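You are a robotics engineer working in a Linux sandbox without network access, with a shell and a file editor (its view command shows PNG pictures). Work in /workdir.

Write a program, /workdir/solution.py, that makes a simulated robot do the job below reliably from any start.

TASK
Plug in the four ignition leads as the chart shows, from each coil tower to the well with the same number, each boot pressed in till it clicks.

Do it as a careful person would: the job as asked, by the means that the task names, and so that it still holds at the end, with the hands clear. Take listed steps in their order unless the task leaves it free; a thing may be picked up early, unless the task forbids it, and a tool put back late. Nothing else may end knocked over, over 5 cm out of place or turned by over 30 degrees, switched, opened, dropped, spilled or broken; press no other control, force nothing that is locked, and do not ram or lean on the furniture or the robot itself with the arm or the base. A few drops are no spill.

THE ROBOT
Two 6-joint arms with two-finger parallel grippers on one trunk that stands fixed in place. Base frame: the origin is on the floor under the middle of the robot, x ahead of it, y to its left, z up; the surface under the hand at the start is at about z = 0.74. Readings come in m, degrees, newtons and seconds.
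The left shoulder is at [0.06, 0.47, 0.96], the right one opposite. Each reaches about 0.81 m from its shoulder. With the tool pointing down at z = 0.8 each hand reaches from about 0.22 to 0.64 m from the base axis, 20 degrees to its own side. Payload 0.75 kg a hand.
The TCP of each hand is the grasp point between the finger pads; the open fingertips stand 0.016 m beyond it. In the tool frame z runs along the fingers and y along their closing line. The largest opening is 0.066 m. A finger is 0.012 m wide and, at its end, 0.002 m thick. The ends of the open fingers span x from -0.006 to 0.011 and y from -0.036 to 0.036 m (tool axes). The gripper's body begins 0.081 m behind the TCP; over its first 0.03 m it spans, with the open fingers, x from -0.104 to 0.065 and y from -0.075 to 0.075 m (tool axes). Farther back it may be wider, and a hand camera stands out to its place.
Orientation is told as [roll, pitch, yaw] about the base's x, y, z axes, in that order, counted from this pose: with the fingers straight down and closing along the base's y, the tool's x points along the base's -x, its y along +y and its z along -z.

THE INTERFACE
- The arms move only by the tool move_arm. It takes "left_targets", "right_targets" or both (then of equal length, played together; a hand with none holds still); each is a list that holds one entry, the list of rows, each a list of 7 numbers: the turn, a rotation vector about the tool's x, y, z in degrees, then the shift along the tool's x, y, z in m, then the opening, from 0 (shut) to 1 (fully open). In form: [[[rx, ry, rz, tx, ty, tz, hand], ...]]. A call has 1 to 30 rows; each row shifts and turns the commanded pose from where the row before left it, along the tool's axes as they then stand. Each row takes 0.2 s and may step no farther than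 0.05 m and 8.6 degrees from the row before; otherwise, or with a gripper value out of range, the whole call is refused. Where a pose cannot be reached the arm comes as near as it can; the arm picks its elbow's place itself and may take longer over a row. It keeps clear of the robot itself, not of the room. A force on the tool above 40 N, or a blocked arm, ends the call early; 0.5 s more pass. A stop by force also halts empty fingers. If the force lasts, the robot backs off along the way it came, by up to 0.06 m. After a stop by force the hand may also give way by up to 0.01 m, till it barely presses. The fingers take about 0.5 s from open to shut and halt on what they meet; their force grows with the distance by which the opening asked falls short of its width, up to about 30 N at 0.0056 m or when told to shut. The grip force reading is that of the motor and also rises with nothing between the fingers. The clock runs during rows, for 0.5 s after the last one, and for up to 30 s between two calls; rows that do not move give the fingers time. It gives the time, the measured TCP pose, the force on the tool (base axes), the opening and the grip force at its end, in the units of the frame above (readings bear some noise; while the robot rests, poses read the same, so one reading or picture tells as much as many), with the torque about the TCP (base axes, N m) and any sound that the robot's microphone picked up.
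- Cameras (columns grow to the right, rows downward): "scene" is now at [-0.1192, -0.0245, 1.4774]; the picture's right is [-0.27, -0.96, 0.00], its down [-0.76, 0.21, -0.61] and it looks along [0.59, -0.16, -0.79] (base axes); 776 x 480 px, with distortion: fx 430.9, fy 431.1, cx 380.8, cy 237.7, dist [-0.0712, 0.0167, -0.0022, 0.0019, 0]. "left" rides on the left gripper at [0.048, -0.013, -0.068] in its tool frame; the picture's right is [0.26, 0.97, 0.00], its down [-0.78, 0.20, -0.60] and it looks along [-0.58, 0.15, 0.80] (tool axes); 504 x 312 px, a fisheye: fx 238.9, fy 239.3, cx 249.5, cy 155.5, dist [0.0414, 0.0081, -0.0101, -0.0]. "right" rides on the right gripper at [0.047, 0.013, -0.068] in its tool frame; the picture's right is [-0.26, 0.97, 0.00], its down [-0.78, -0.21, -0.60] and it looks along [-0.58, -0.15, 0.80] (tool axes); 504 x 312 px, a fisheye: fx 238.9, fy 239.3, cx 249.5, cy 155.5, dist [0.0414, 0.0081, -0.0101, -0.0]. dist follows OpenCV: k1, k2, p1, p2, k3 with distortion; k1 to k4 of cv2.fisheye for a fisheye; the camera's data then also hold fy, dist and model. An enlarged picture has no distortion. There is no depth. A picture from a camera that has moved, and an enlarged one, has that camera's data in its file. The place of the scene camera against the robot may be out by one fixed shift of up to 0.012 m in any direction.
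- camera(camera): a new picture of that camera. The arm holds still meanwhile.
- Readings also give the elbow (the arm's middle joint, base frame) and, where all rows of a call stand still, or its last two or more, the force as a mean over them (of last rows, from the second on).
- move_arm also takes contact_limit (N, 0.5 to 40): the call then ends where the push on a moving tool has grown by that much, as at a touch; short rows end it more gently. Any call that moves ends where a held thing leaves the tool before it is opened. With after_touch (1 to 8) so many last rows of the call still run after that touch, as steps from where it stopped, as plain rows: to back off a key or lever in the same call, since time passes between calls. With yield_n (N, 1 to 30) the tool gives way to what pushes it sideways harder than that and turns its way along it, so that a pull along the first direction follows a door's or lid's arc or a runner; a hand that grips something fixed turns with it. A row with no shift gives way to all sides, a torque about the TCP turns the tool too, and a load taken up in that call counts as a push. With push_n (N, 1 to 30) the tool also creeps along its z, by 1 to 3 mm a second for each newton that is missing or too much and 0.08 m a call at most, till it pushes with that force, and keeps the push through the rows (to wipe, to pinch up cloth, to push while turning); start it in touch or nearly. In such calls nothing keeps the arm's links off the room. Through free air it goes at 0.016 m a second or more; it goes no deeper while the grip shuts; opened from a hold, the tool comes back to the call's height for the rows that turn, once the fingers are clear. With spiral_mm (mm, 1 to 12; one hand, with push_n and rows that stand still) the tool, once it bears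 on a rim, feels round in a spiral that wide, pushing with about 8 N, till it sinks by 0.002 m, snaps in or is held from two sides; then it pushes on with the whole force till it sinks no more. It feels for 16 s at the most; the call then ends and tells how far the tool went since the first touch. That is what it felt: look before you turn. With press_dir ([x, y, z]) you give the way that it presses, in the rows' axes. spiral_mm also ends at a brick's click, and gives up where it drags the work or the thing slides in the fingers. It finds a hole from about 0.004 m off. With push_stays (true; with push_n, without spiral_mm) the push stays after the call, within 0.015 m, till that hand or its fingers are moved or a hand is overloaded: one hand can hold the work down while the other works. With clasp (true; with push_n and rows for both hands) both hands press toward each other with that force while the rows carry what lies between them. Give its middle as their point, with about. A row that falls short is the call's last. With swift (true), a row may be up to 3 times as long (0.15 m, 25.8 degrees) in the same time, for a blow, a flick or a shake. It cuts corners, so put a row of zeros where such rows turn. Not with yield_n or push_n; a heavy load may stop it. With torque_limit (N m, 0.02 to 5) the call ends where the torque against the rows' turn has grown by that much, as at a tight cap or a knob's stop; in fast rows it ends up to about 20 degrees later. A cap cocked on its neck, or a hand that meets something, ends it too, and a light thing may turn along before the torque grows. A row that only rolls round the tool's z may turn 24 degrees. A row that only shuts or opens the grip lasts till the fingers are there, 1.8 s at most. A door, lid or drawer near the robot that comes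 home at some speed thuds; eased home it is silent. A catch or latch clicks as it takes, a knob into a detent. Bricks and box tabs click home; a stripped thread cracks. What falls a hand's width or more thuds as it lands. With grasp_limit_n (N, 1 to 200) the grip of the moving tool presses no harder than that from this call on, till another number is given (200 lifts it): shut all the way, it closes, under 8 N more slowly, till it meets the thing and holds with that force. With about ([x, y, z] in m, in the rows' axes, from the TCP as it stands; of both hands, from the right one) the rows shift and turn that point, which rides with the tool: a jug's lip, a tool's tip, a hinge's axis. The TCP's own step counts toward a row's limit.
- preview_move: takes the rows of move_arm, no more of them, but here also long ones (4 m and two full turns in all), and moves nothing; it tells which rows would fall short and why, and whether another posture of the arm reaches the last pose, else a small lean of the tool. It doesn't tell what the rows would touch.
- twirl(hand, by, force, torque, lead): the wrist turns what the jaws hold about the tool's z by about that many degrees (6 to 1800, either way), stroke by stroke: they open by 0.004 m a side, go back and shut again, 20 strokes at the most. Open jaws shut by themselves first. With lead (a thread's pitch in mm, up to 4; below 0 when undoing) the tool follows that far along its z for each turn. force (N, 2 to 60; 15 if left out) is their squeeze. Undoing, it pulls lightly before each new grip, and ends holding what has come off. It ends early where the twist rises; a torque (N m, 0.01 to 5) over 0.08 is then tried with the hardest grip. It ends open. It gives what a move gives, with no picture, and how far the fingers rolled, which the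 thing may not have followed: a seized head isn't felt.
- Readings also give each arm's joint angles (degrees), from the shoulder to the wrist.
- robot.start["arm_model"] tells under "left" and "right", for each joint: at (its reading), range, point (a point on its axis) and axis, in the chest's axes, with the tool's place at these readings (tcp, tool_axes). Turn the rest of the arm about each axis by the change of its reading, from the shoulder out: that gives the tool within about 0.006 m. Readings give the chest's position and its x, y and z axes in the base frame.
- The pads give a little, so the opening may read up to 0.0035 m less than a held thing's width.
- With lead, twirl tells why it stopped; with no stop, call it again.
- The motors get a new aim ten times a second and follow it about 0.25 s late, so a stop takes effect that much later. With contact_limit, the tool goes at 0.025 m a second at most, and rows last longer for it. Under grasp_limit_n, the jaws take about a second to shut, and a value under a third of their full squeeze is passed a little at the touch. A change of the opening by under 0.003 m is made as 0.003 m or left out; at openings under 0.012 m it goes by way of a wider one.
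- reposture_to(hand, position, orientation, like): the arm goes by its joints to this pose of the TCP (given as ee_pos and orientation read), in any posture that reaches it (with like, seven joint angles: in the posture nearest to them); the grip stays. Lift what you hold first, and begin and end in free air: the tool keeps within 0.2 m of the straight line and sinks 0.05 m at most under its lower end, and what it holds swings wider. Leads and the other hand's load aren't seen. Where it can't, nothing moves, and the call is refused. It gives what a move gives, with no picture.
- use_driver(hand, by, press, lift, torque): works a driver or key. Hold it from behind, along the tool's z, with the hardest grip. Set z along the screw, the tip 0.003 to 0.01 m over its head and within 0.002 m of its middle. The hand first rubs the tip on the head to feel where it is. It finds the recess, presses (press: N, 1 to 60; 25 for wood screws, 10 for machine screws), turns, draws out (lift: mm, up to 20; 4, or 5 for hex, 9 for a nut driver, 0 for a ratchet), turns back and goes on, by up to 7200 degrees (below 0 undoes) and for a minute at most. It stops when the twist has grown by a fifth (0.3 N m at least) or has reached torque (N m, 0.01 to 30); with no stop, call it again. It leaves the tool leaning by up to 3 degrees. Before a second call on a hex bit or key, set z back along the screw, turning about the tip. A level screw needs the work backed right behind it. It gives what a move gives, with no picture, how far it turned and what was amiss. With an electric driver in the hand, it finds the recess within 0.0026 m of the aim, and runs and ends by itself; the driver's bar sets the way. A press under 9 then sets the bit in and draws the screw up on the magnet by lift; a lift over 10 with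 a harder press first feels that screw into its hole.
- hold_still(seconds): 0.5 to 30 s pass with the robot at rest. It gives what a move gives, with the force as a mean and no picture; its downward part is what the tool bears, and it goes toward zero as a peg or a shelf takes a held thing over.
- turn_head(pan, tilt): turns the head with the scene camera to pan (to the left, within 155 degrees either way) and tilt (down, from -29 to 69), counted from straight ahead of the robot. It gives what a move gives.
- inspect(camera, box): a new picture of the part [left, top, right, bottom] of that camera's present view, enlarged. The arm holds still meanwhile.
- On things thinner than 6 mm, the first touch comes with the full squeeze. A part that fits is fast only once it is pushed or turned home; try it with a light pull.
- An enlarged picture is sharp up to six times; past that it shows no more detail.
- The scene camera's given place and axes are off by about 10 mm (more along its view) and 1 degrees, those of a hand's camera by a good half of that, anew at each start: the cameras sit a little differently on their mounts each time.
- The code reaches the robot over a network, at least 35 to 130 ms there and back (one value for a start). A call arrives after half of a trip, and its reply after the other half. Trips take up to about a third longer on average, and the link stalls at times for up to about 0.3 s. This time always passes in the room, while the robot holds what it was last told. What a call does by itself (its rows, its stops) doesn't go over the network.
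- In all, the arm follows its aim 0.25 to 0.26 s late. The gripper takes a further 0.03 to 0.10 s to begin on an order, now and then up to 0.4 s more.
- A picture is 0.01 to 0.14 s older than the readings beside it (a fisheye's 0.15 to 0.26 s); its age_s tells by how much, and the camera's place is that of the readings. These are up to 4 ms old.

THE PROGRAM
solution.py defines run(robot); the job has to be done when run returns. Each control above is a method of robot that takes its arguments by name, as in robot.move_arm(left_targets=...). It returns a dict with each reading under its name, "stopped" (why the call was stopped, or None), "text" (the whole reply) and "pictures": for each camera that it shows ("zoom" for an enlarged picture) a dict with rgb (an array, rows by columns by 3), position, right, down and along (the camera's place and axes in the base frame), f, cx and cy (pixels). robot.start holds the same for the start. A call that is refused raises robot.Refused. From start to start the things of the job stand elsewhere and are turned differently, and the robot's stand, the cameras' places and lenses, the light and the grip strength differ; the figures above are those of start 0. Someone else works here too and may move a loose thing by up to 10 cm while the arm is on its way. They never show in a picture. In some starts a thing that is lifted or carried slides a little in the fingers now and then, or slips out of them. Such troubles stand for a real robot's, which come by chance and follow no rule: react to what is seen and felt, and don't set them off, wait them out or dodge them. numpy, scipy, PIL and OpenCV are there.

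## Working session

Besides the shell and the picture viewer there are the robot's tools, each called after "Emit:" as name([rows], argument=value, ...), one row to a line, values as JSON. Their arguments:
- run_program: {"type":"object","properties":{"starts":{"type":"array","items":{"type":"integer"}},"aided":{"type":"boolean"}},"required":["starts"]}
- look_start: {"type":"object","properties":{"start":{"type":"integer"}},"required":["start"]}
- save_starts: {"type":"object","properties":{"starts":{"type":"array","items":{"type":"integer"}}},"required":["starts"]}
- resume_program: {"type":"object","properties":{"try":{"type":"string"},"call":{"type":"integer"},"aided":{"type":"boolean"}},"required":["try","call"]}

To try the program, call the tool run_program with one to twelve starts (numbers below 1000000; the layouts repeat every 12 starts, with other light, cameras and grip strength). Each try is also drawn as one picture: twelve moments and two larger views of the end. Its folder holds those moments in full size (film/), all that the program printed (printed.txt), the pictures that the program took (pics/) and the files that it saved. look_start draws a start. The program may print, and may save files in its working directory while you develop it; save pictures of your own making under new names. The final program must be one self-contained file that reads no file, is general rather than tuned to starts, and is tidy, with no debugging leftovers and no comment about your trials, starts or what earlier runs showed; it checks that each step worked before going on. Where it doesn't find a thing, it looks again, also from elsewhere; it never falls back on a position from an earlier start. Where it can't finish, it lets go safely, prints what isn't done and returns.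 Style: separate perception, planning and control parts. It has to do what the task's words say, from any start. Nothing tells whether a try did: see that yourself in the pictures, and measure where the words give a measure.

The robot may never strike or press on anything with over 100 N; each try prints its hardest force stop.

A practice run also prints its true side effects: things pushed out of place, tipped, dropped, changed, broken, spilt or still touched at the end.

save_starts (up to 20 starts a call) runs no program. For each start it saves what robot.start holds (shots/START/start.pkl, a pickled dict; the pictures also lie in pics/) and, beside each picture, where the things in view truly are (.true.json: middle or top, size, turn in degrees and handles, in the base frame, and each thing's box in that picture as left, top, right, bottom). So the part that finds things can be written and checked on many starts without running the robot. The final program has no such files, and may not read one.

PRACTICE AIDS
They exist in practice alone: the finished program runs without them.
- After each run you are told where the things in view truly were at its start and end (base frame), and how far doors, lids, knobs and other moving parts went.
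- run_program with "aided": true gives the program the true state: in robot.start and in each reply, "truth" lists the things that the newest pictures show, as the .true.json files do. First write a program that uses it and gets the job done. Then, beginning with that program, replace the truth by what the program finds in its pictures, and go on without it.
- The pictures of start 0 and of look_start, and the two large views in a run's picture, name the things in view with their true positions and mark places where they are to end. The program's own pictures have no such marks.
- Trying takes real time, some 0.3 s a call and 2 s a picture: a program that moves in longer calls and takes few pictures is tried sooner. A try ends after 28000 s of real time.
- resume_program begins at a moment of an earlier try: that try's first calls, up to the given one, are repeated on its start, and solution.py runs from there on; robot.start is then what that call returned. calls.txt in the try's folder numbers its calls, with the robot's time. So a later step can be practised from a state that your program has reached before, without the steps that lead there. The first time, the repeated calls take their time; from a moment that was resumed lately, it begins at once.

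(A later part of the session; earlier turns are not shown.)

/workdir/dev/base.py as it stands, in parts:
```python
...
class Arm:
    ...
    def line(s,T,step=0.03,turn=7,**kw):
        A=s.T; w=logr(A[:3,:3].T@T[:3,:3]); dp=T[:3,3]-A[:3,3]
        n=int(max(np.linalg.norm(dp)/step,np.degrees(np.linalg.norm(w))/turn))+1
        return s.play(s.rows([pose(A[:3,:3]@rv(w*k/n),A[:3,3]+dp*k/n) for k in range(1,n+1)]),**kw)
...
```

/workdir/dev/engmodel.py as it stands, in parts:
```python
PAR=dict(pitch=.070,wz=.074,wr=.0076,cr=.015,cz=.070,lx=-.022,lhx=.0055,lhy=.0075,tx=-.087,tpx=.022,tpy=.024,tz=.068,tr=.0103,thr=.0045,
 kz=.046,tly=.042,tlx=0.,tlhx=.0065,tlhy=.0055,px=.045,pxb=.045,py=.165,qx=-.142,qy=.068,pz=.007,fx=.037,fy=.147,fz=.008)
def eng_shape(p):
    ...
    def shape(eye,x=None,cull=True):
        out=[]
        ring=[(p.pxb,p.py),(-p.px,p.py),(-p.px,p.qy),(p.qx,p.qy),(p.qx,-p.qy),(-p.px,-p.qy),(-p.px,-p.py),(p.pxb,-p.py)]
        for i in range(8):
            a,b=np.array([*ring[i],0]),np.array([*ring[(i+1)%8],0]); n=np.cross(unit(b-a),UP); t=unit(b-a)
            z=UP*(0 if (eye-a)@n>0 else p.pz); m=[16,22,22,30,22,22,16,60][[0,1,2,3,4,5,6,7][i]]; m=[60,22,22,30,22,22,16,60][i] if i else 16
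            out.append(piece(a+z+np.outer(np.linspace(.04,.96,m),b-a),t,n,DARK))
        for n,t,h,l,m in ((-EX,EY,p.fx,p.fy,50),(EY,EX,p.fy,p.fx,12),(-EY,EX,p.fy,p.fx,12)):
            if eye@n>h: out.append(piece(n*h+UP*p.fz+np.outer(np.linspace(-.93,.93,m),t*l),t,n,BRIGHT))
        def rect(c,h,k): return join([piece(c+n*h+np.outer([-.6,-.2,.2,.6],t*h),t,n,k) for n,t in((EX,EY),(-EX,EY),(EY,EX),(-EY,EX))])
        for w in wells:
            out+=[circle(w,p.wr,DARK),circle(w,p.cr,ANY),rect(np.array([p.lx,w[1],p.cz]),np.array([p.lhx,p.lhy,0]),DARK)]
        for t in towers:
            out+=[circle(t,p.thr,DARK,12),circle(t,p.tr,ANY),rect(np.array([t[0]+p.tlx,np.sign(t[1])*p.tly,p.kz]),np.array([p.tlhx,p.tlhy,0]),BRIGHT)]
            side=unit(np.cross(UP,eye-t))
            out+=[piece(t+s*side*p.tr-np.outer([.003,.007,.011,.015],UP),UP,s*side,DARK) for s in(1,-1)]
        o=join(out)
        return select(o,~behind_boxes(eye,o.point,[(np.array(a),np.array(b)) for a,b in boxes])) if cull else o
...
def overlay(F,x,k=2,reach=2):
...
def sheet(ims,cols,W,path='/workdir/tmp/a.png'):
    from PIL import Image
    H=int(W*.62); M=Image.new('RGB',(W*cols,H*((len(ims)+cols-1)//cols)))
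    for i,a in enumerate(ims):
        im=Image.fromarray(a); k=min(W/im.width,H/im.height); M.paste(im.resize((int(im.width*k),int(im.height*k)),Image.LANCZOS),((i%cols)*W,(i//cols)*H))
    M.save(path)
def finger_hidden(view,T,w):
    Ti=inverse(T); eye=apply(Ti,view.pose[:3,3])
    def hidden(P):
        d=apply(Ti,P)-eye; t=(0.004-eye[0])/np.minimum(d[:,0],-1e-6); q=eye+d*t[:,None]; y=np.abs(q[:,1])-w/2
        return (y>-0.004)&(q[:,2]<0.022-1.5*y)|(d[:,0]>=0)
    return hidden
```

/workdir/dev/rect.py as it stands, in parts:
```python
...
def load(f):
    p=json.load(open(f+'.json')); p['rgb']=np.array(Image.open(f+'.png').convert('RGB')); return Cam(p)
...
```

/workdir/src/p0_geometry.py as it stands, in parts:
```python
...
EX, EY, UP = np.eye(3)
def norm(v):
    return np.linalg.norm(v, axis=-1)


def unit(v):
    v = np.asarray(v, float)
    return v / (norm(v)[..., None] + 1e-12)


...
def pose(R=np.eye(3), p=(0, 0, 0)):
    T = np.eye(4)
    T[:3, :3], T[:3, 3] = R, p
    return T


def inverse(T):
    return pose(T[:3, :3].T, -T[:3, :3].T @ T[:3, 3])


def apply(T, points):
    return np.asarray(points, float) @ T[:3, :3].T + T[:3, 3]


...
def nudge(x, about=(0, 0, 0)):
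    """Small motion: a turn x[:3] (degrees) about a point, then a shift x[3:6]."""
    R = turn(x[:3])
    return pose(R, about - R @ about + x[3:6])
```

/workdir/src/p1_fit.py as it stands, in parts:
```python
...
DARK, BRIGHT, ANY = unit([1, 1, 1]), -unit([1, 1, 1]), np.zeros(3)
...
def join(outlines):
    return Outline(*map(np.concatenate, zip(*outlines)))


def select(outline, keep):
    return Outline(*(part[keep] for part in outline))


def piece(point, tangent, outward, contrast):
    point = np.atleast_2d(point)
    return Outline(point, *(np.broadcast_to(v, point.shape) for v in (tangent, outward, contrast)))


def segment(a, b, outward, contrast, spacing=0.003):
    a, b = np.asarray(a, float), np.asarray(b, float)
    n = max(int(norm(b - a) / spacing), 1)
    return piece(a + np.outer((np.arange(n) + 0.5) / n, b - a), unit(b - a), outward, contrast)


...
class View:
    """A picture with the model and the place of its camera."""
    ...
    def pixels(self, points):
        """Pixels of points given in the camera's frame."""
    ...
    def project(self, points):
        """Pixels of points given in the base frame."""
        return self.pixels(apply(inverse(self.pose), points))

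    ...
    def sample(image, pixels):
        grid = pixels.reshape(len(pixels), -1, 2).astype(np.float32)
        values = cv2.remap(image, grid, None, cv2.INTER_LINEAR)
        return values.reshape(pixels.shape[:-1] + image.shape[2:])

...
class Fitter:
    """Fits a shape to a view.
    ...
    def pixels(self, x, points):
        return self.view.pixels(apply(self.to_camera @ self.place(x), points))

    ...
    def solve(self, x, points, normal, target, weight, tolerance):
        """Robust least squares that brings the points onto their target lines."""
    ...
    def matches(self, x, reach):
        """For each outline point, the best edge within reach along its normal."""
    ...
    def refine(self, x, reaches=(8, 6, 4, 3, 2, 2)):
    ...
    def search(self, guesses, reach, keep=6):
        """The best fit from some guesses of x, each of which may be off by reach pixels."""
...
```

View /workdir/tmp/a.png

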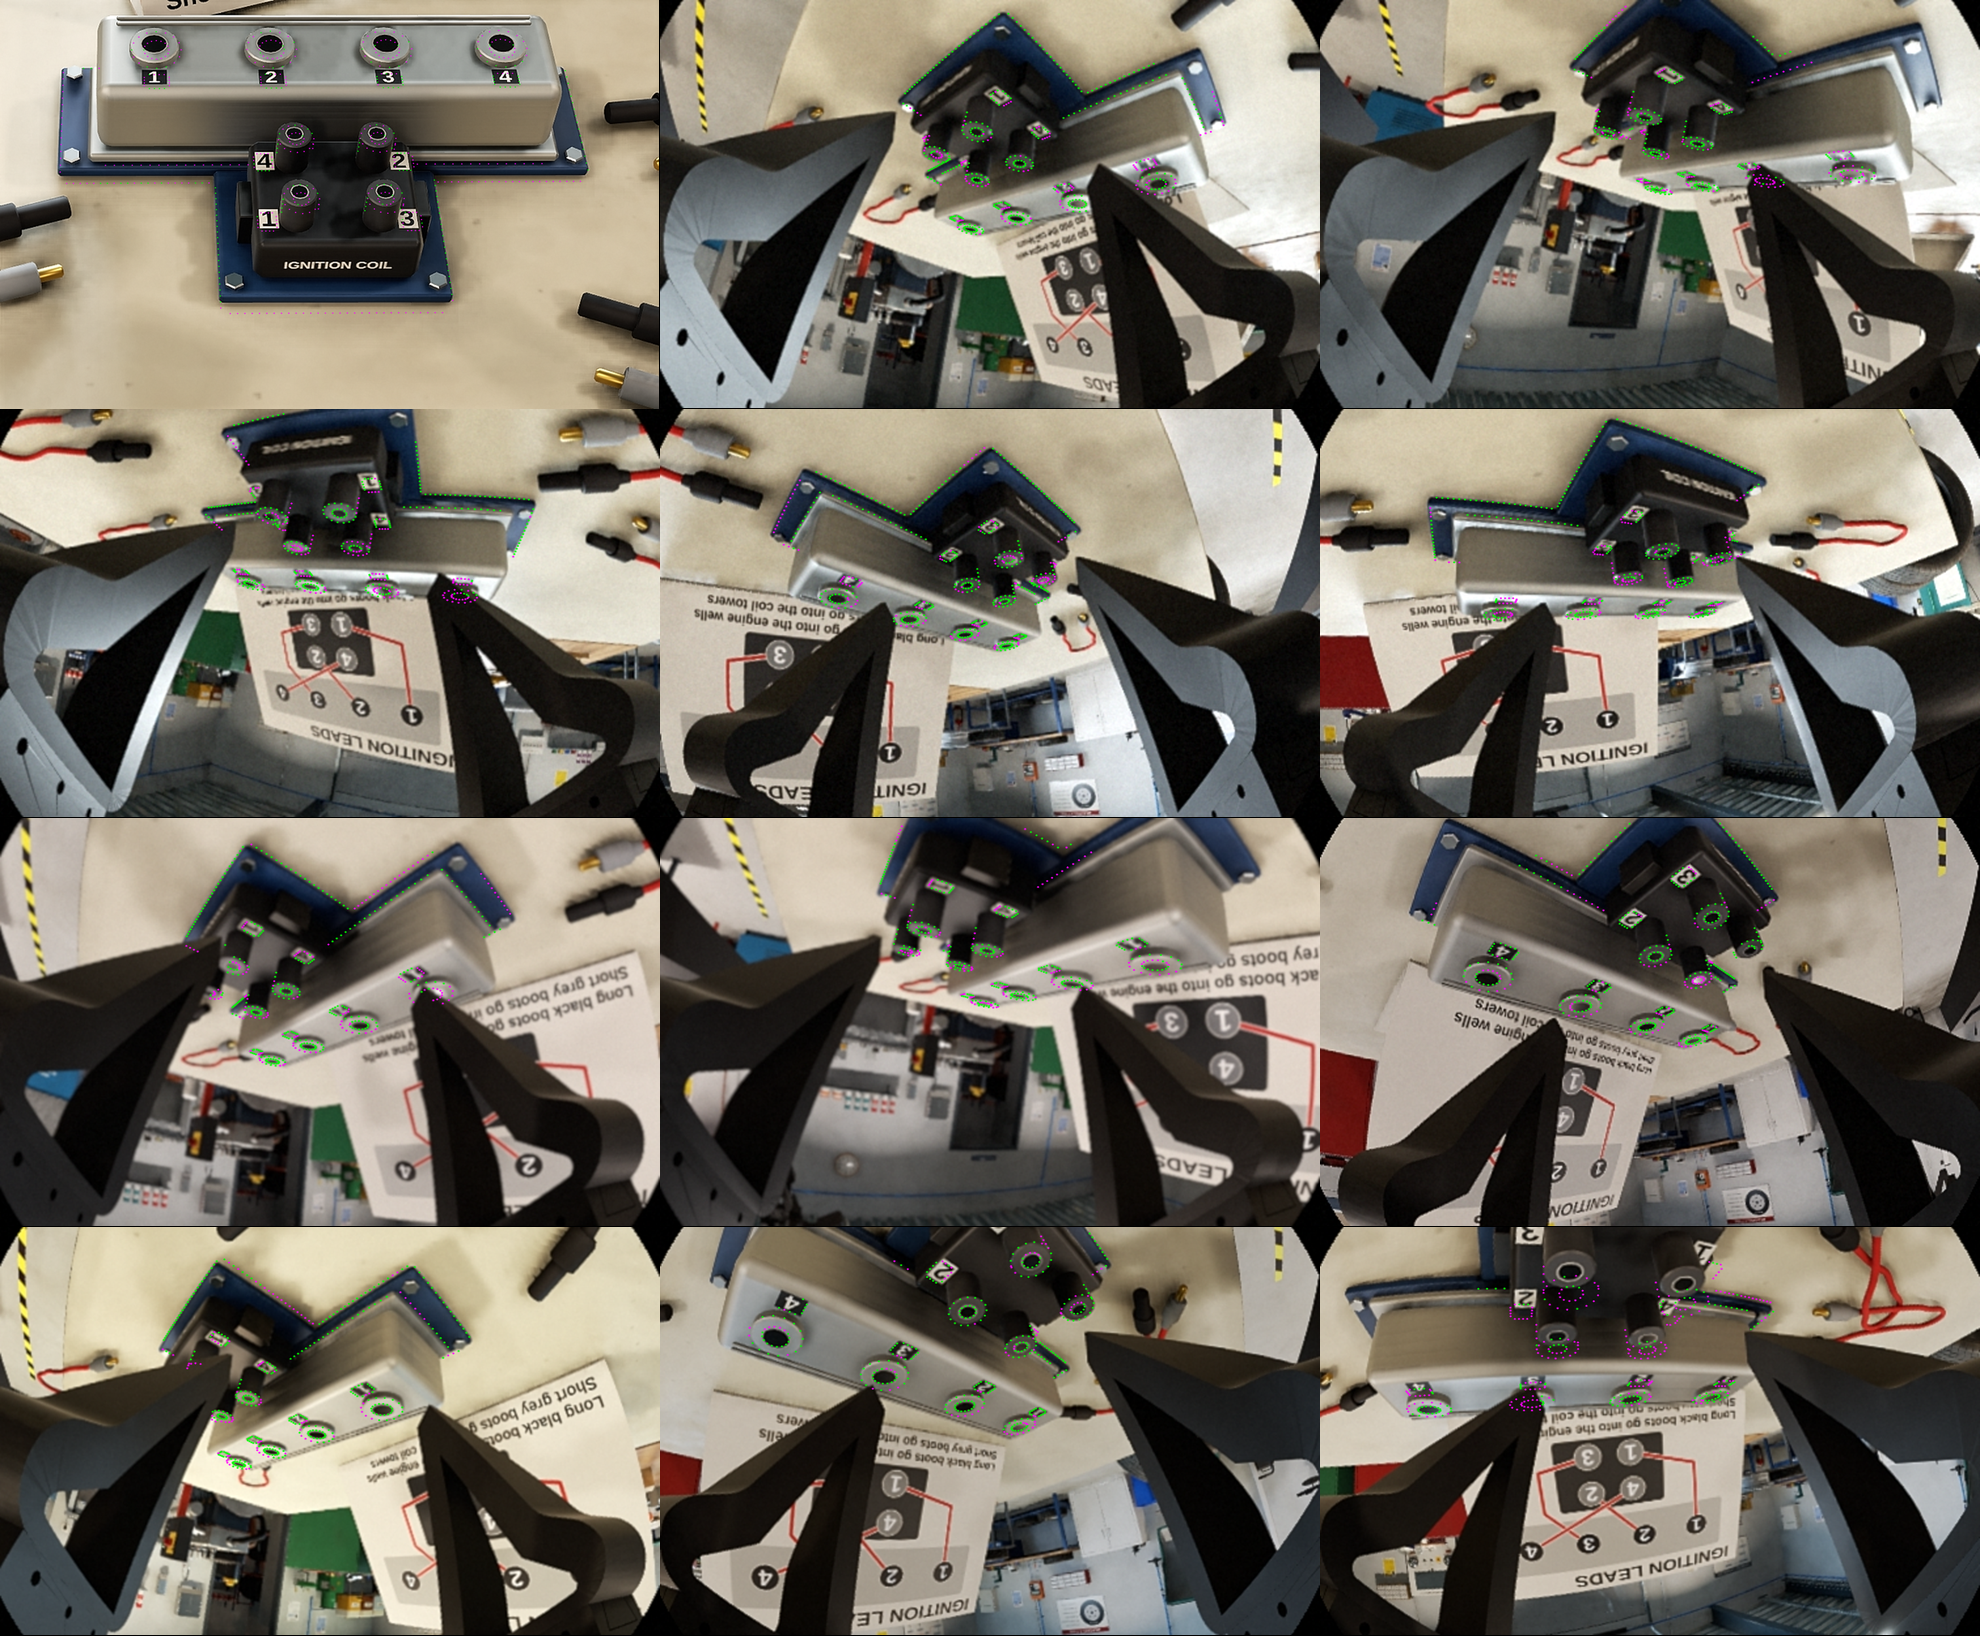

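```bash
cd /workdir; cat > dev/t2.py <<'E'
import pickle,time,sys
for f in ('src/p0_geometry.py','src/p1_fit.py','dev/engmodel.py'): exec(open('/workdir/'+f).read())
np.set_printoptions(precision=4,suppress=True,linewidth=200)
res=pickle.load(open('/workdir/tmp/eng.pkl','rb'))
logs={st:pickle.load(open(f'/workdir/runs/005_start{st}/log.pkl','rb')) for st in(0,1,5)}
V=[]
for st,j,T in res:
    e=logs[st][j]; v=View(e['pic']); V.append([v,None if e['cam']=='scene' else finger_hidden(v,e['TL' if e['cam']=='left' else 'TR'],0.066),T,(st,j)])
P=dict(PAR); keys=[k for k in P if k not in('pitch',)]
P.update(px=.043,qx=-.139)
def run(P,reach,use):
    n=len(keys); H=np.eye(n)/0.004**2; g=np.array([(PAR[k]-P[k]) for k in keys])/0.004**2; sup=[]
    shape=eng_shape(P); shapes=[eng_shape({**P,k:P[k]+1e-4}) for k in keys]
    for it in V:
        v,hid,T,name=it
        F=Fitter(v,shape,lambda x:T@nudge(x),[5,5,5,.03,.03,.03],hid)
        f=F.refine(np.zeros(6),(reach,reach,reach)); T=f.pose; it[2]=T; sup.append(round(f.support,2))
        if not use(name): continue
        eye=apply(inverse(T),v.pose[:3,3]); full=shape(eye,cull=False)
        o,px,nn,off,st=F.matches(np.zeros(6),reach)
        idx=np.array([np.argmin(norm(full.point-p)) for p in o.point])
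        Jx=np.column_stack([((F.pixels(s,o.point)-px)*nn).sum(1)*100 for s in np.diag(F.spread)/100])
        Jp=[]
        for s in shapes:
            q=s(eye,cull=False).point
            Jp.append(((F.pixels(np.zeros(6),q[idx])-px)*nn).sum(1)/1e-4 if len(q)==len(full.point) else off*0)
        Jp=np.array(Jp).T; w=st/(1+(off/(reach/3))**2)
        A=Jx.T@(Jx*w[:,None])+np.eye(6); B=Jx.T@(Jp*w[:,None]); 
        H+=Jp.T@(Jp*w[:,None])-B.T@np.linalg.solve(A,B); g+=Jp.T@(w*off)-B.T@np.linalg.solve(A,Jx.T@(w*off))
    d=np.linalg.solve(H,g)
    for k,x in zip(keys,d): P[k]+=x
    return sup
for reach in (8,8,8,6,6,6,4,4,4,4,3,3,3,3,2,2,2,2,2,2): sup=run(P,reach,lambda n:n not in((5,8),(5,9)))
print([float(s) for s in sup]); print({k:round(float(v),4) for k,v in P.items()})
ims=[overlay(Fitter(v,eng_shape(P),lambda x:T@nudge(x),[5,5,5,.03,.03,.03],hid),np.zeros(6)) for v,hid,T,n in V]
sheet([ims[i] for i in (0,1,3,18)],2,990)
pickle.dump((P,[(n,T) for v,h,T,n in V]),open('/workdir/tmp/eng2.pkl','wb'))
E
time python3 dev/t2.py
```

```text
[0.72, 0.64, 0.53, 0.55, 0.62, 0.55, 0.56, 0.71, 0.59, 0.53, 0.55, 0.63, 0.58, 0.54, 0.71, 0.65, 0.6, 0.61, 0.62, 0.32, 0.56]
{'pitch': 0.07, 'wz': 0.0725, 'wr': 0.0072, 'cr': 0.016, 'cz': 0.0668, 'lx': -0.0194, 'lhx': 0.0092, 'lhy': 0.0074, 'tx': -0.0885, 'tpx': 0.022, 'tpy': 0.0239, 'tz': 0.0646, 'tr': 0.0094, 'thr': 0.004, 'kz': 0.0409, 'tly': 0.0398, 'tlx': -0.0001, 'tlhx': 0.0074, 'tlhy': 0.0058, 'px': 0.0428, 'pxb': 0.0471, 'py': 0.1647, 'qx': -0.14, 'qy': 0.0676, 'pz': 0.0046, 'fx': 0.0436, 'fy': 0.1464, 'fz': 0.0147}
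real	0m40.227s
user	0m40.039s
sys	0m0.277s
```

View /workdir/tmp/a.png

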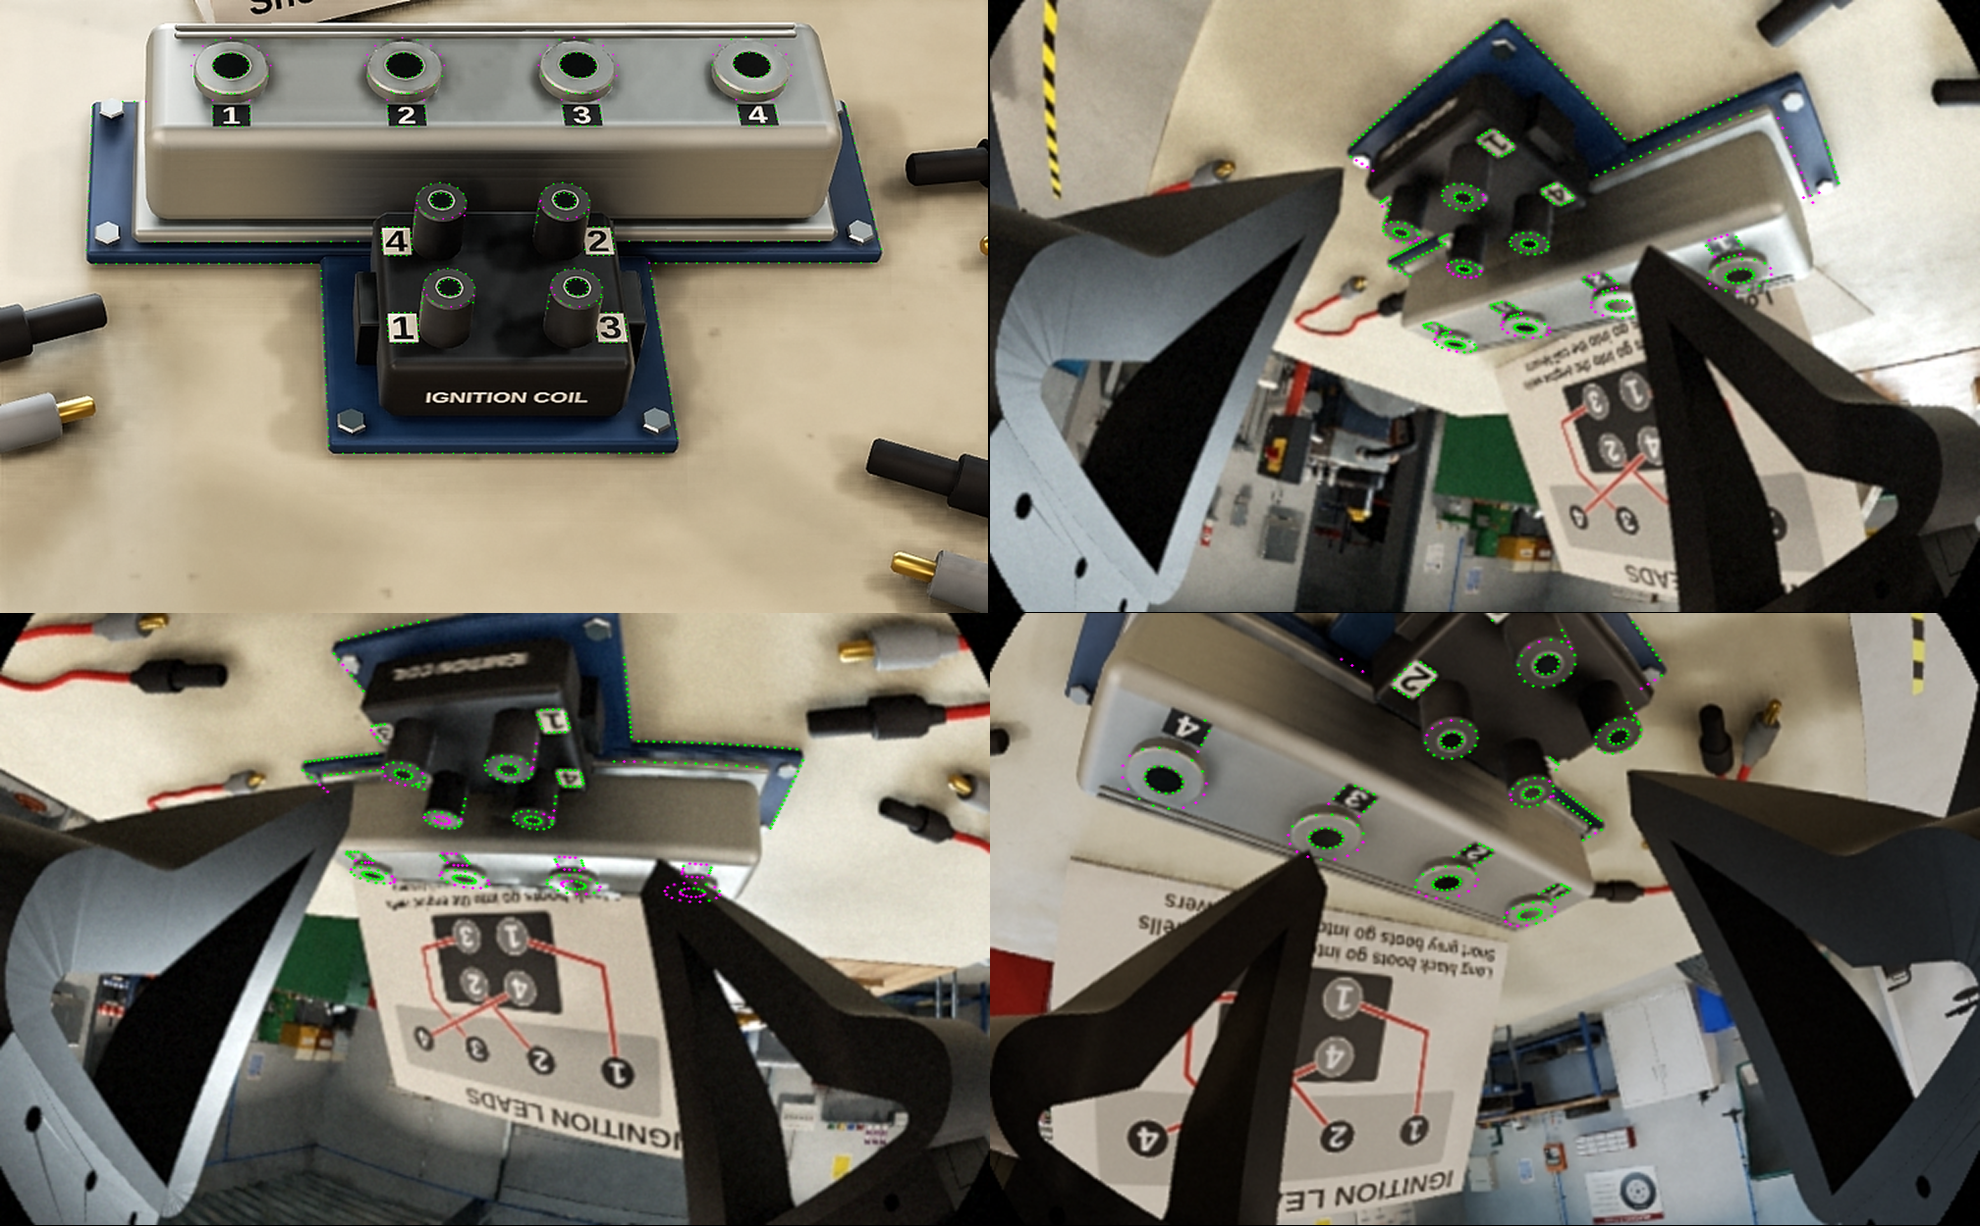

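```bash
cd /workdir; cat > dev/t3.py <<'E'
import pickle,time,sys
for f in ('src/p0_geometry.py','src/p1_fit.py','dev/engmodel.py'): exec(open('/workdir/'+f).read())
ims=[]
for r,j in (('005_start0',4),('005_start5',7),('013_start0',2),('013_start8',2)):
    e=pickle.load(open(f'/workdir/runs/{r}/log.pkl','rb'))[j]; v=View(e['pic']); T=e['TL' if e['cam']=='left' else 'TR']
    y,z=np.meshgrid(np.arange(-.09,.09,.0002),np.arange(.04,-.07,-.0002))
    im=v.sample(v.rgb,v.project(apply(T,np.stack([0*y,y,z],-1)))).copy()
    for k in range(0,900,50): cv2.line(im,(k,0),(k,550),(0,255,0) if k==450 else (0,120,255),1)
    for k in range(0,550,50): cv2.line(im,(0,k),(900,k),(0,255,0) if k==200 else (0,120,255),1)
    ims.append(im); print(e['wL'],e['wR'],apply(inverse(T),v.pose[:3,3]))
sheet(ims,2,900)
E
python3 dev/t3.py
```

```text
0.0661 0.0661 [ 0.0483218  -0.01327051 -0.06811885]
0.066 0.066 [ 0.04808079  0.01205881 -0.06834795]
0.0109 0.0661 [ 0.04664827 -0.01165414 -0.0682085 ]
0.0109 0.066 [ 0.04736512 -0.01349149 -0.0672353 ]
```

View /workdir/tmp/a.png

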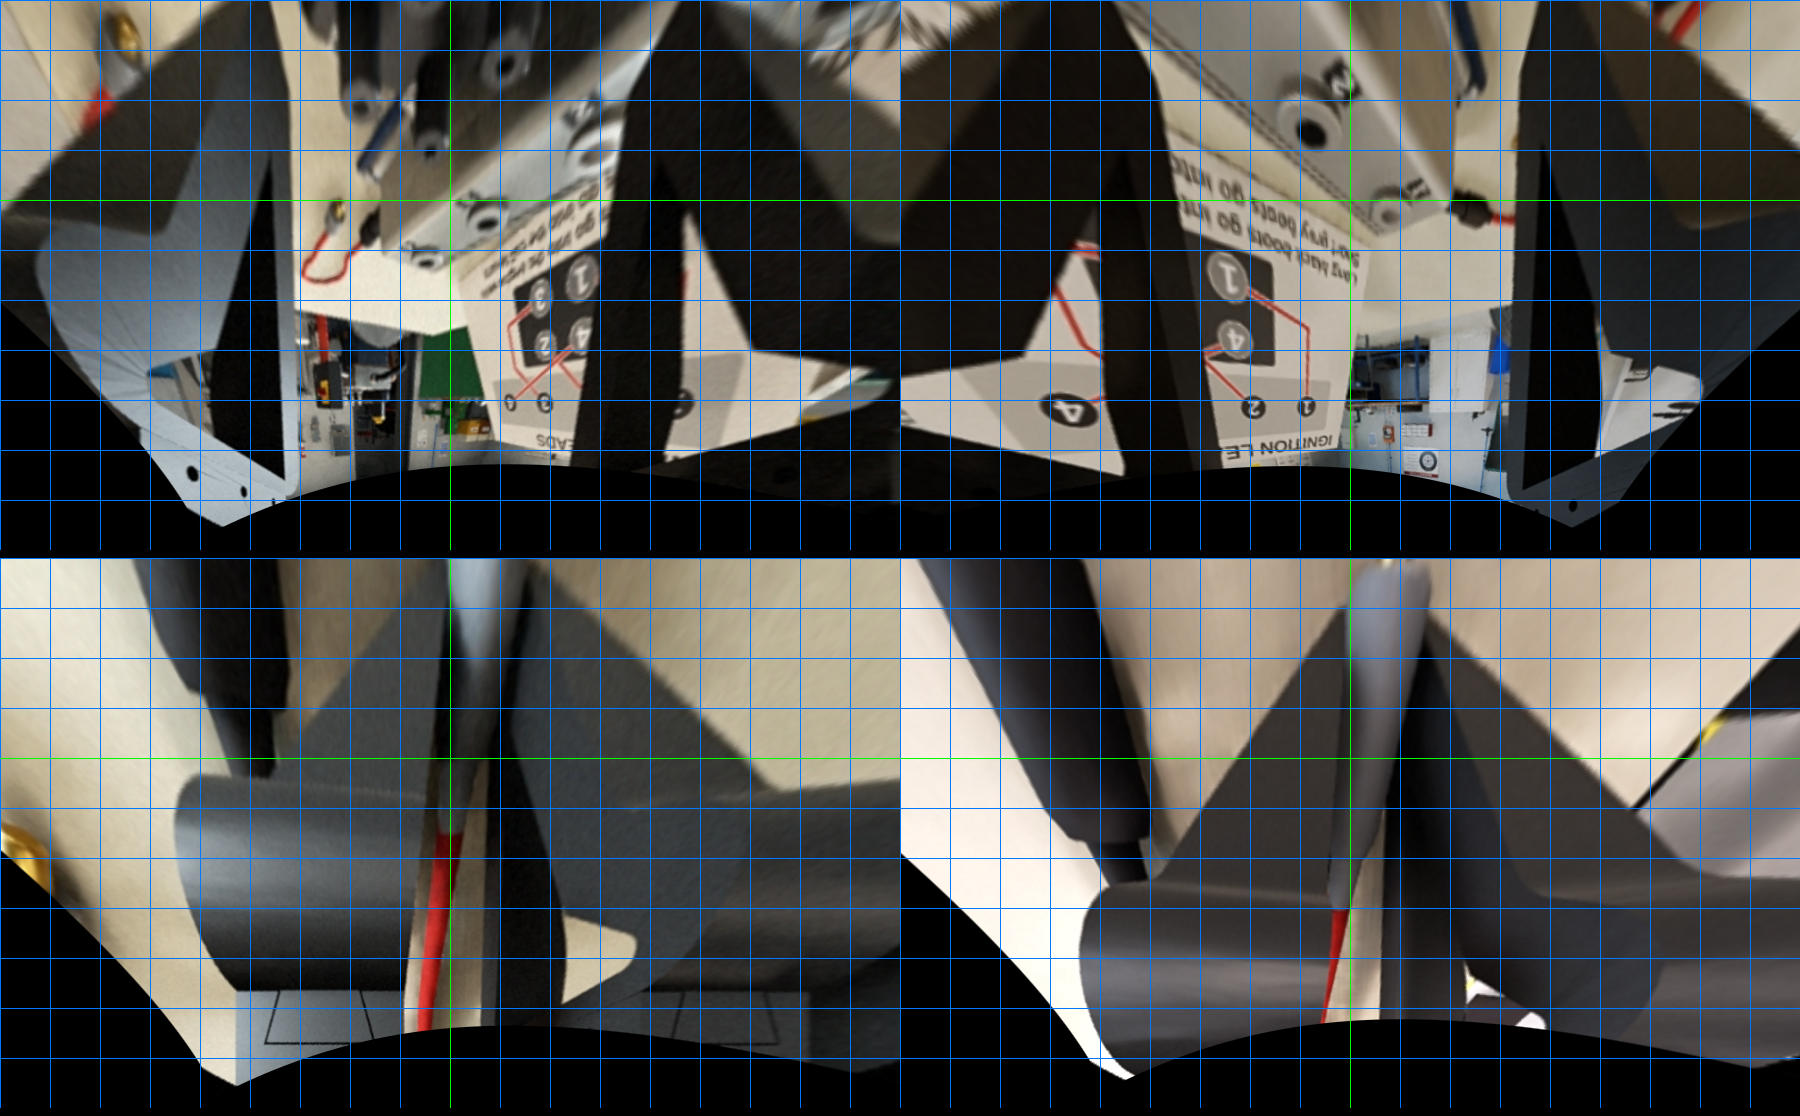

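```bash
cd /workdir; cat > dev/t4.py <<'E'
import pickle,time,sys
for f in ('src/p0_geometry.py','src/p1_fit.py','dev/engmodel.py'): exec(open('/workdir/'+f).read())
np.set_printoptions(precision=1,suppress=True,linewidth=200)
R0=np.diag([-1.,1,-1])
def rot_of(o): return Rotation.from_euler('xyz',o,degrees=True).as_matrix()@R0
V=[]
for st in range(12):
    s=pickle.load(open(f'/workdir/shots/{st}/start.pkl','rb'))
    for k in('left','right'): V.append([View(s['pictures'][k]),pose(rot_of(s[k+'_orientation']),s[k+'_ee_pos']),s[k+'_gripper_width'],np.zeros(6)])
P0=dict(ax=.006,ay=.002,cx=-.006,bx=.016,by=.016,dx=-.012,dy=0.,az=.016,cy=0.)
def fshape(p,w):
    def shape(eye,x):
        out=[]
        for s in(1,-1):
            A=np.array([p['ax'],s*(w/2+p['ay']),p['az']]); A2=np.array([p['ax'],s*(w/2+p['cy']),p['az']]); C=np.array([p['cx'],s*(w/2+p['cy']),p['az']]); B=np.array([p['bx'],s*(w/2+p['by']),-.012]); D=np.array([p['dx'],s*(w/2+p['dy']),-.035])
            for a,b,o,n in((A,B,s*EY,20),(A2,C,UP,8),(C,D,-s*EY,20)): out.append(piece(a+np.outer(np.linspace(.08,.92,n),b-a),unit(b-a),o,DARK))
        return join(out)
    return shape
P=dict(P0); keys=['ax','cx','bx','by','dx','ay']; SP=[.6,.6,.6,.005,.005,.005]
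def mk(it,P):
    v,T,w,x=it; eye=apply(inverse(T),v.pose[:3,3]); return Fitter(v,fshape(P,w),lambda x:T@nudge(x,eye),SP)
for reach in (0,12,12,8,8,0,6,6,4,4,0,3,3,3,2,2,2,2,2):
    H=np.eye(len(keys))/.01**2; g=np.zeros(len(keys)); sup=[]
    for it in V:
        F=mk(it,P)
        if not reach: it[3]=F.search([np.r_[0,0,0,np.array([-.58,0,.8])*d] for d in(-.008,0,.008)],40).x; continue
        f=F.refine(it[3],(reach,)*2); x=it[3]=f.x; sup.append(f.support)
        o,px,nn,off,st=F.matches(x,reach); full=F.shape(0,0).point; idx=np.array([np.argmin(norm(full-p)) for p in o.point])
        Jx=np.column_stack([((F.pixels(x+s,o.point)-px)*nn).sum(1)*100 for s in np.diag(F.spread)/100])
        Jp=np.array([((F.pixels(x,fshape({**P,k:P[k]+1e-4},it[2])(0,0).point[idx])-px)*nn).sum(1)/1e-4 for k in keys]).T
        w=st/(1+(off/(reach/3))**2); A=Jx.T@(Jx*w[:,None])+np.eye(6); B=Jx.T@(Jp*w[:,None])
        H+=Jp.T@(Jp*w[:,None])-B.T@np.linalg.solve(A,B); g+=Jp.T@(w*off)-B.T@np.linalg.solve(A,Jx.T@(w*off)-x/F.spread)
    if reach:
        for k,d in zip(keys,np.linalg.solve(H,g)): P[k]+=d
print({k:round(float(v),4) for k,v in P.items()}); print(np.array(sup)*100)
X=np.array([it[3] for it in V])*[1,1,1,1e3,1e3,1e3]; print(X.T,X.mean(0),X.std(0))
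sheet([overlay(mk(it,P),it[3]) for it in V[:6]],3,660)
E
python3 dev/t4.py
```

```text
{'ax': 0.0107, 'ay': -0.0032, 'cx': -0.0002, 'bx': 0.0176, 'by': 0.0047, 'dx': -0.0095, 'dy': 0.0, 'az': 0.016, 'cy': 0.0}
[66.5 58.3 75.4 64.4 79.5 67.3 64.1 59.5 78.3 68.9 67.3 81.2 73.  67.  75.3 57.5 66.1 70.9 63.9 56.7 55.5 73.9 67.9 70.1]
[[ -1.4   0.8  -0.9   1.1  -1.    1.2  -0.4   0.4  -1.2   0.3  -1.7   1.6  -0.9   0.7  -0.3   1.1  -1.1   1.5  -1.    0.5  -1.6   2.1  -0.2   1.5]
 [  0.1   0.1  -0.1  -0.8   0.7   0.2  -0.5  -0.6   0.1  -0.1  -0.4  -0.   -0.1  -0.1   0.2  -0.3  -0.3   0.2   0.5  -0.2   0.6   0.3  -0.1   0.1]
 [  0.5   0.6   0.3  -0.6   0.2  -0.7   0.5  -0.3   0.3   1.    0.7   0.1   0.3  -0.6  -1.   -0.2   0.1   0.3  -0.9  -0.3   1.3  -0.1   0.   -0.4]
 [  2.2  -7.9  -2.   -7.    5.5  -3.1  -2.6  -5.4   0.2  -5.7  -3.2   4.1  -0.3  -0.1   4.   -0.6  -0.    4.7   1.   -0.9   7.2   7.6   2.5  -0.3]
 [  1.   -1.1  -2.4   2.7  -5.7   2.4  -3.2   4.4  -0.8   4.1  -0.3   0.9   1.2   2.1  -8.7   2.3   1.5   1.6  -1.8  -0.6  -1.5  -1.   -4.4   2.6]
 [  4.1  -1.8   4.7  -3.   -0.   -4.3   2.    3.8   4.2   6.6   4.8  -0.1   8.9  -3.3  -6.7  -7.6  -5.5  -3.9 -10.6   9.7  -5.2  -5.2  -2.2   1.3]] [ 0.  -0.   0.  -0.  -0.2 -0.4] [1.1 0.4 0.6 4.2 3.1 5.3]
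```

View /workdir/tmp/a.png

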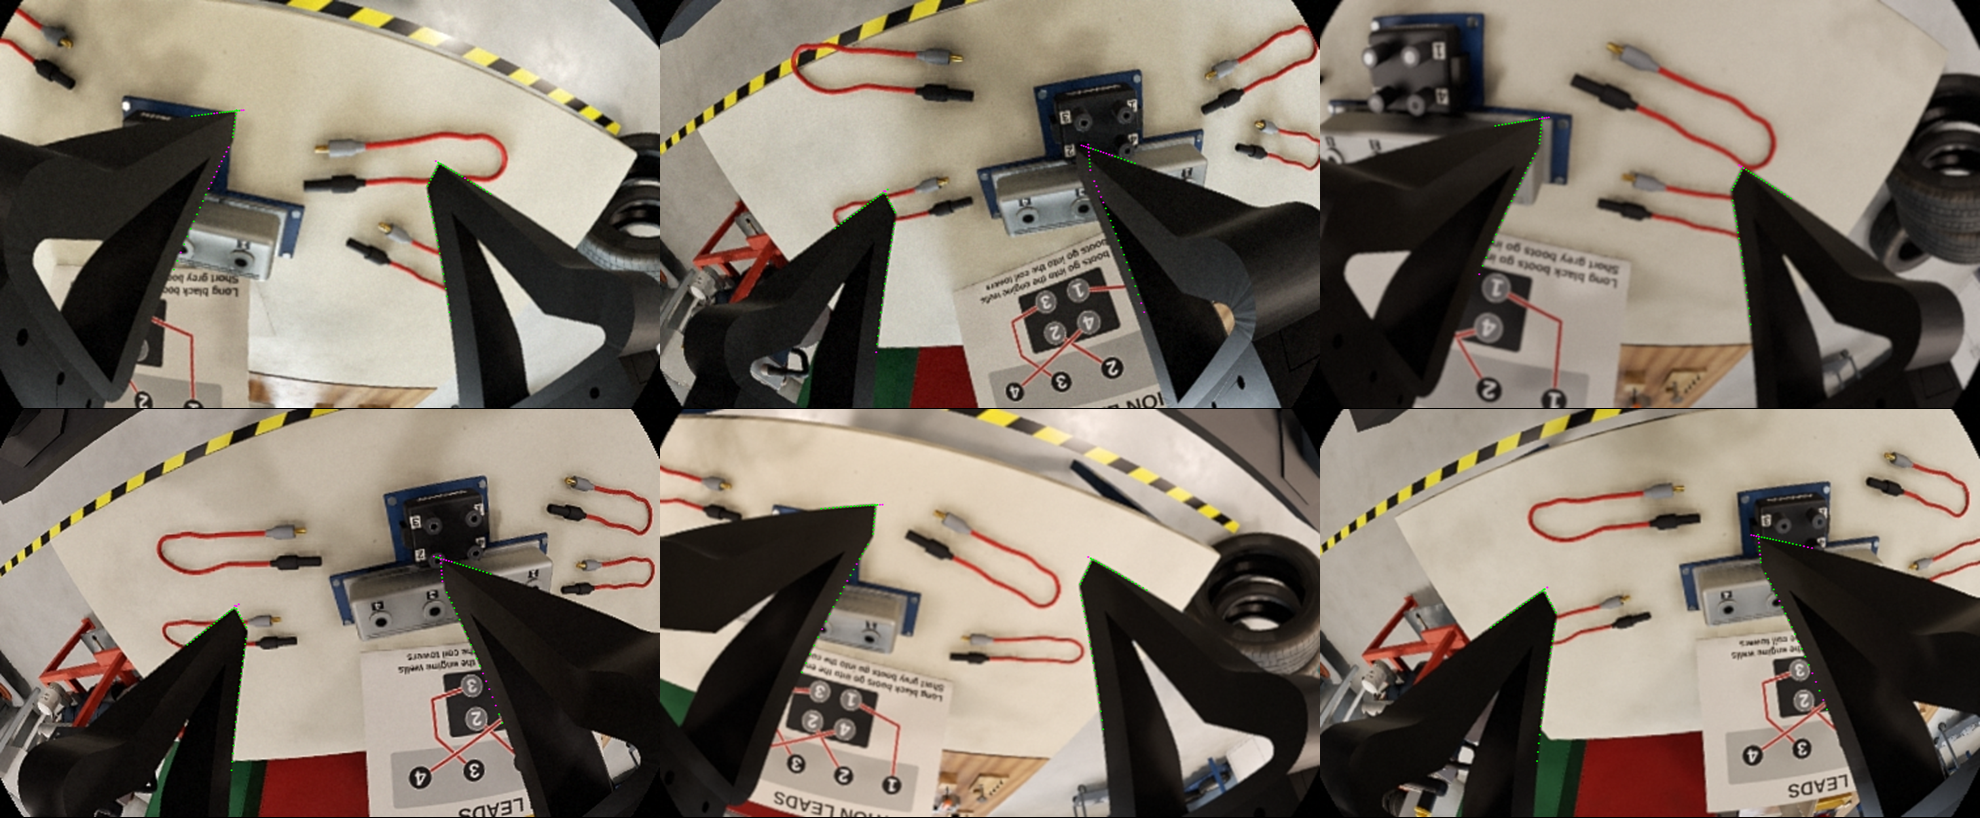

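```bash
cd /workdir; python3 - <<'E'
s=open('dev/t4.py').read()
a=s.index('P0=dict'); b=s.index('for reach in')
s=s[:a]+'''P0=dict(ax=.011,ay=.001,cx=-.001,bn=.012,bf=.012,dx=-.006)
def fshape(p,w):
    def shape(eye,x):
        out=[]
        for s in(1,-1):
            A=np.array([p['ax'],s*(w/2+p['ay']),.016]); A2=np.array([p['ax'],s*w/2,.016]); C=np.array([p['cx'],s*w/2,.016]); B=np.array([.011,s*(w/2+p['bn' if s*eye[1]>0 else 'bf']),-.004]); D=np.array([p['dx'],s*w/2,-.02])
            for a,b,o,n in((A,B,s*EY,12),(A2,C,UP,8),(C,D,-s*EY,12)): out.append(piece(a+np.outer(np.linspace(.08,.92,n),b-a),unit(b-a),o,DARK))
        return join(out)
    return shape
P=dict(P0); keys=['ax','cx','bn','bf','dx','ay']; SP=[.3,.3,.6,.005,.005,.005]
def mk(it,P):
    v,T,w,x=it; eye=apply(inverse(T),v.pose[:3,3]); F=Fitter(v,fshape(P,w),lambda x:T@nudge(x,eye),SP); F.eye=eye; return F
'''+s[b:].replace('F.shape(0,0)','F.shape(F.eye,0)').replace('it[2])(0,0)','it[2])(F.eye,0)')
open('dev/t4.py','w').write(s)
E
python3 dev/t4.py
```

```text
{'ax': 0.007, 'ay': -0.0009, 'cx': -0.0033, 'bn': 0.0071, 'bf': 0.0082, 'dx': -0.0104}
[66.3 59.9 76.3 70.4 82.  73.4 64.8 56.1 80.4 66.3 63.6 78.2 75.7 71.7 67.8 58.8 62.6 66.8 57.6 56.7 44.6 67.8 69.8 68.9]
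[[-0.3 -0.  -0.2  0.1 -0.3  0.3 -0.1 -0.  -0.3 -0.1 -0.3  0.3 -0.1  0.2 -0.1  0.2 -0.2  0.2 -0.2  0.  -0.1  0.3  0.   0.4]
 [ 0.1  0.  -0.  -0.1  0.1  0.  -0.1 -0.1  0.   0.   0.   0.   0.  -0.1  0.  -0.  -0.   0.1  0.1 -0.   0.1  0.1 -0.1  0.1]
 [ 0.7  0.8  0.5 -0.7  0.4 -0.9  0.8 -0.2  0.5  0.9  1.1 -0.4  0.3 -0.7  0.5 -0.3  0.1 -0.1  0.4 -0.2  0.1 -0.6 -0.  -0.7]
 [ 5.3 -5.1  1.  -4.8  9.7  0.2  0.2 -3.1  3.5 -2.8 -0.6  7.5  2.7  2.9  5.6  2.3  2.9  8.3  3.5  2.   6.7 11.5  5.8  3. ]
 [ 3.1 -1.8 -1.1  1.4 -4.3  1.  -2.3  4.   0.8  3.3  2.2 -1.5  2.3  1.1 -3.9  1.1  2.5 -0.9  3.2 -1.1 12.1 -4.3 -4.1  0.5]
 [ 3.9 -3.   4.2 -5.2  0.3 -5.2  1.5  2.7  3.8  6.   3.8 -0.5  8.8 -3.9  0.3 -8.9 -6.8 -4.3 -6.4  9.8 -1.2 -5.7 -2.6  0.6]] [-0.   0.   0.1  2.8  0.5 -0.3] [0.2 0.1 0.6 4.2 3.5 4.9]
```

```bash
cd /workdir; python3 - <<'E'
s=open('dev/engmodel.py').read()
a=s.index('        for n,t,h,l,m in'); b=s.index('        def rect')
s=s[:a]+s[b:]
s=s.replace(",fx=.037,fy=.147,fz=.008","")
s=s.replace("ring=[(p.pxb,p.py),(-p.px,p.py),(-p.px,p.qy),(p.qx,p.qy),(p.qx,-p.qy),(-p.px,-p.qy),(-p.px,-p.py),(p.pxb,-p.py)]","ring=[(p.pxb,p.py),(-p.px,p.py),(-p.px,p.qy),(p.qx,p.qy),(p.qx,-p.qy),(-p.px,-p.qy),(-p.px,-p.py),(p.pxb,-p.py)]")
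s=s.replace("m=[60,22,22,30,22,22,16,60][i] if i else 16","m=[22,24,24,32,24,24,22,60][i]")
a=s.index('def finger_hidden')
s=s[:a]+'''def finger_outline(w):
    out=[]
    for s in(1,-1):
        A,B,C,D=(np.array([x,s*(w/2+y),z]) for x,y,z in((.010,0,.016),(.0138,.0078,-.004),(-.0005,0,.016),(-.0076,0,-.02)))
        out+=[segment(A,B,s*EY,DARK,.0018),segment(A,C,UP,DARK,.0013),segment(C,D,-s*EY,DARK,.003)]
    return join(out)
def finger_hidden(view,T,w):
    eye=apply(inverse(T),view.pose[:3,3]); o=finger_outline(w)
    f=Fitter(view,lambda e,x:o,lambda x:T@nudge(x,eye),[.3,.3,.6,.005,.005,.005]).search([np.r_[0,0,0,np.array([-.58,0,.8])*d] for d in(-.008,0,.008)],40)
    Ti=inverse(f.pose); eye=apply(Ti,view.pose[:3,3])
    def hidden(P):
        d=apply(Ti,P)-eye; t=(0.010-eye[0])/np.minimum(d[:,0],-1e-6); q=eye+d*t[:,None]; y=np.abs(q[:,1])-w/2
        return (y>-0.004)&(q[:,2]<np.maximum(0.019-1.1*np.maximum(y,0),-.025))
    return hidden
'''
s=s.replace("rect(np.array([p.lx,w[1],p.cz]),np.array([p.lhx,p.lhy,0]),DARK)]","select(rect(np.array([p.lx,w[1],p.cz]),np.array([p.lhx,p.lhy,0]),DARK),slice(4,None))]").replace("lhx=.0055,","lhx=.005,")
open('dev/engmodel.py','w').write(s)
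s=open('dev/t2.py').read().replace("not in('pitch',)","not in('pitch','lhx')").replace("(0,1,3,18)","(0,1,2,3,9,11,15,18,20)").replace("2,990","3,660").replace("3,3,3,3,2,2,2,2,2,2","3,3,3,3,3,3,3,2,2,2,2,2,2,2,2,2")
open('dev/t2.py','w').write(s)
E
time python3 dev/t2.py
```

```text
[0.73, 0.67, 0.6, 0.61, 0.63, 0.56, 0.58, 0.72, 0.62, 0.55, 0.57, 0.67, 0.61, 0.57, 0.71, 0.67, 0.63, 0.65, 0.65, 0.58, 0.63]
{'pitch': 0.07, 'wz': 0.0726, 'wr': 0.0072, 'cr': 0.016, 'cz': 0.0668, 'lx': -0.0235, 'lhx': 0.005, 'lhy': 0.0074, 'tx': -0.0883, 'tpx': 0.022, 'tpy': 0.0239, 'tz': 0.0646, 'tr': 0.0094, 'thr': 0.004, 'kz': 0.0409, 'tly': 0.0399, 'tlx': -0.0001, 'tlhx': 0.0074, 'tlhy': 0.0058, 'px': 0.0428, 'pxb': 0.047, 'py': 0.1648, 'qx': -0.14, 'qy': 0.0676, 'pz': 0.0046}
real	0m42.411s
user	0m42.373s
sys	0m0.308s
```

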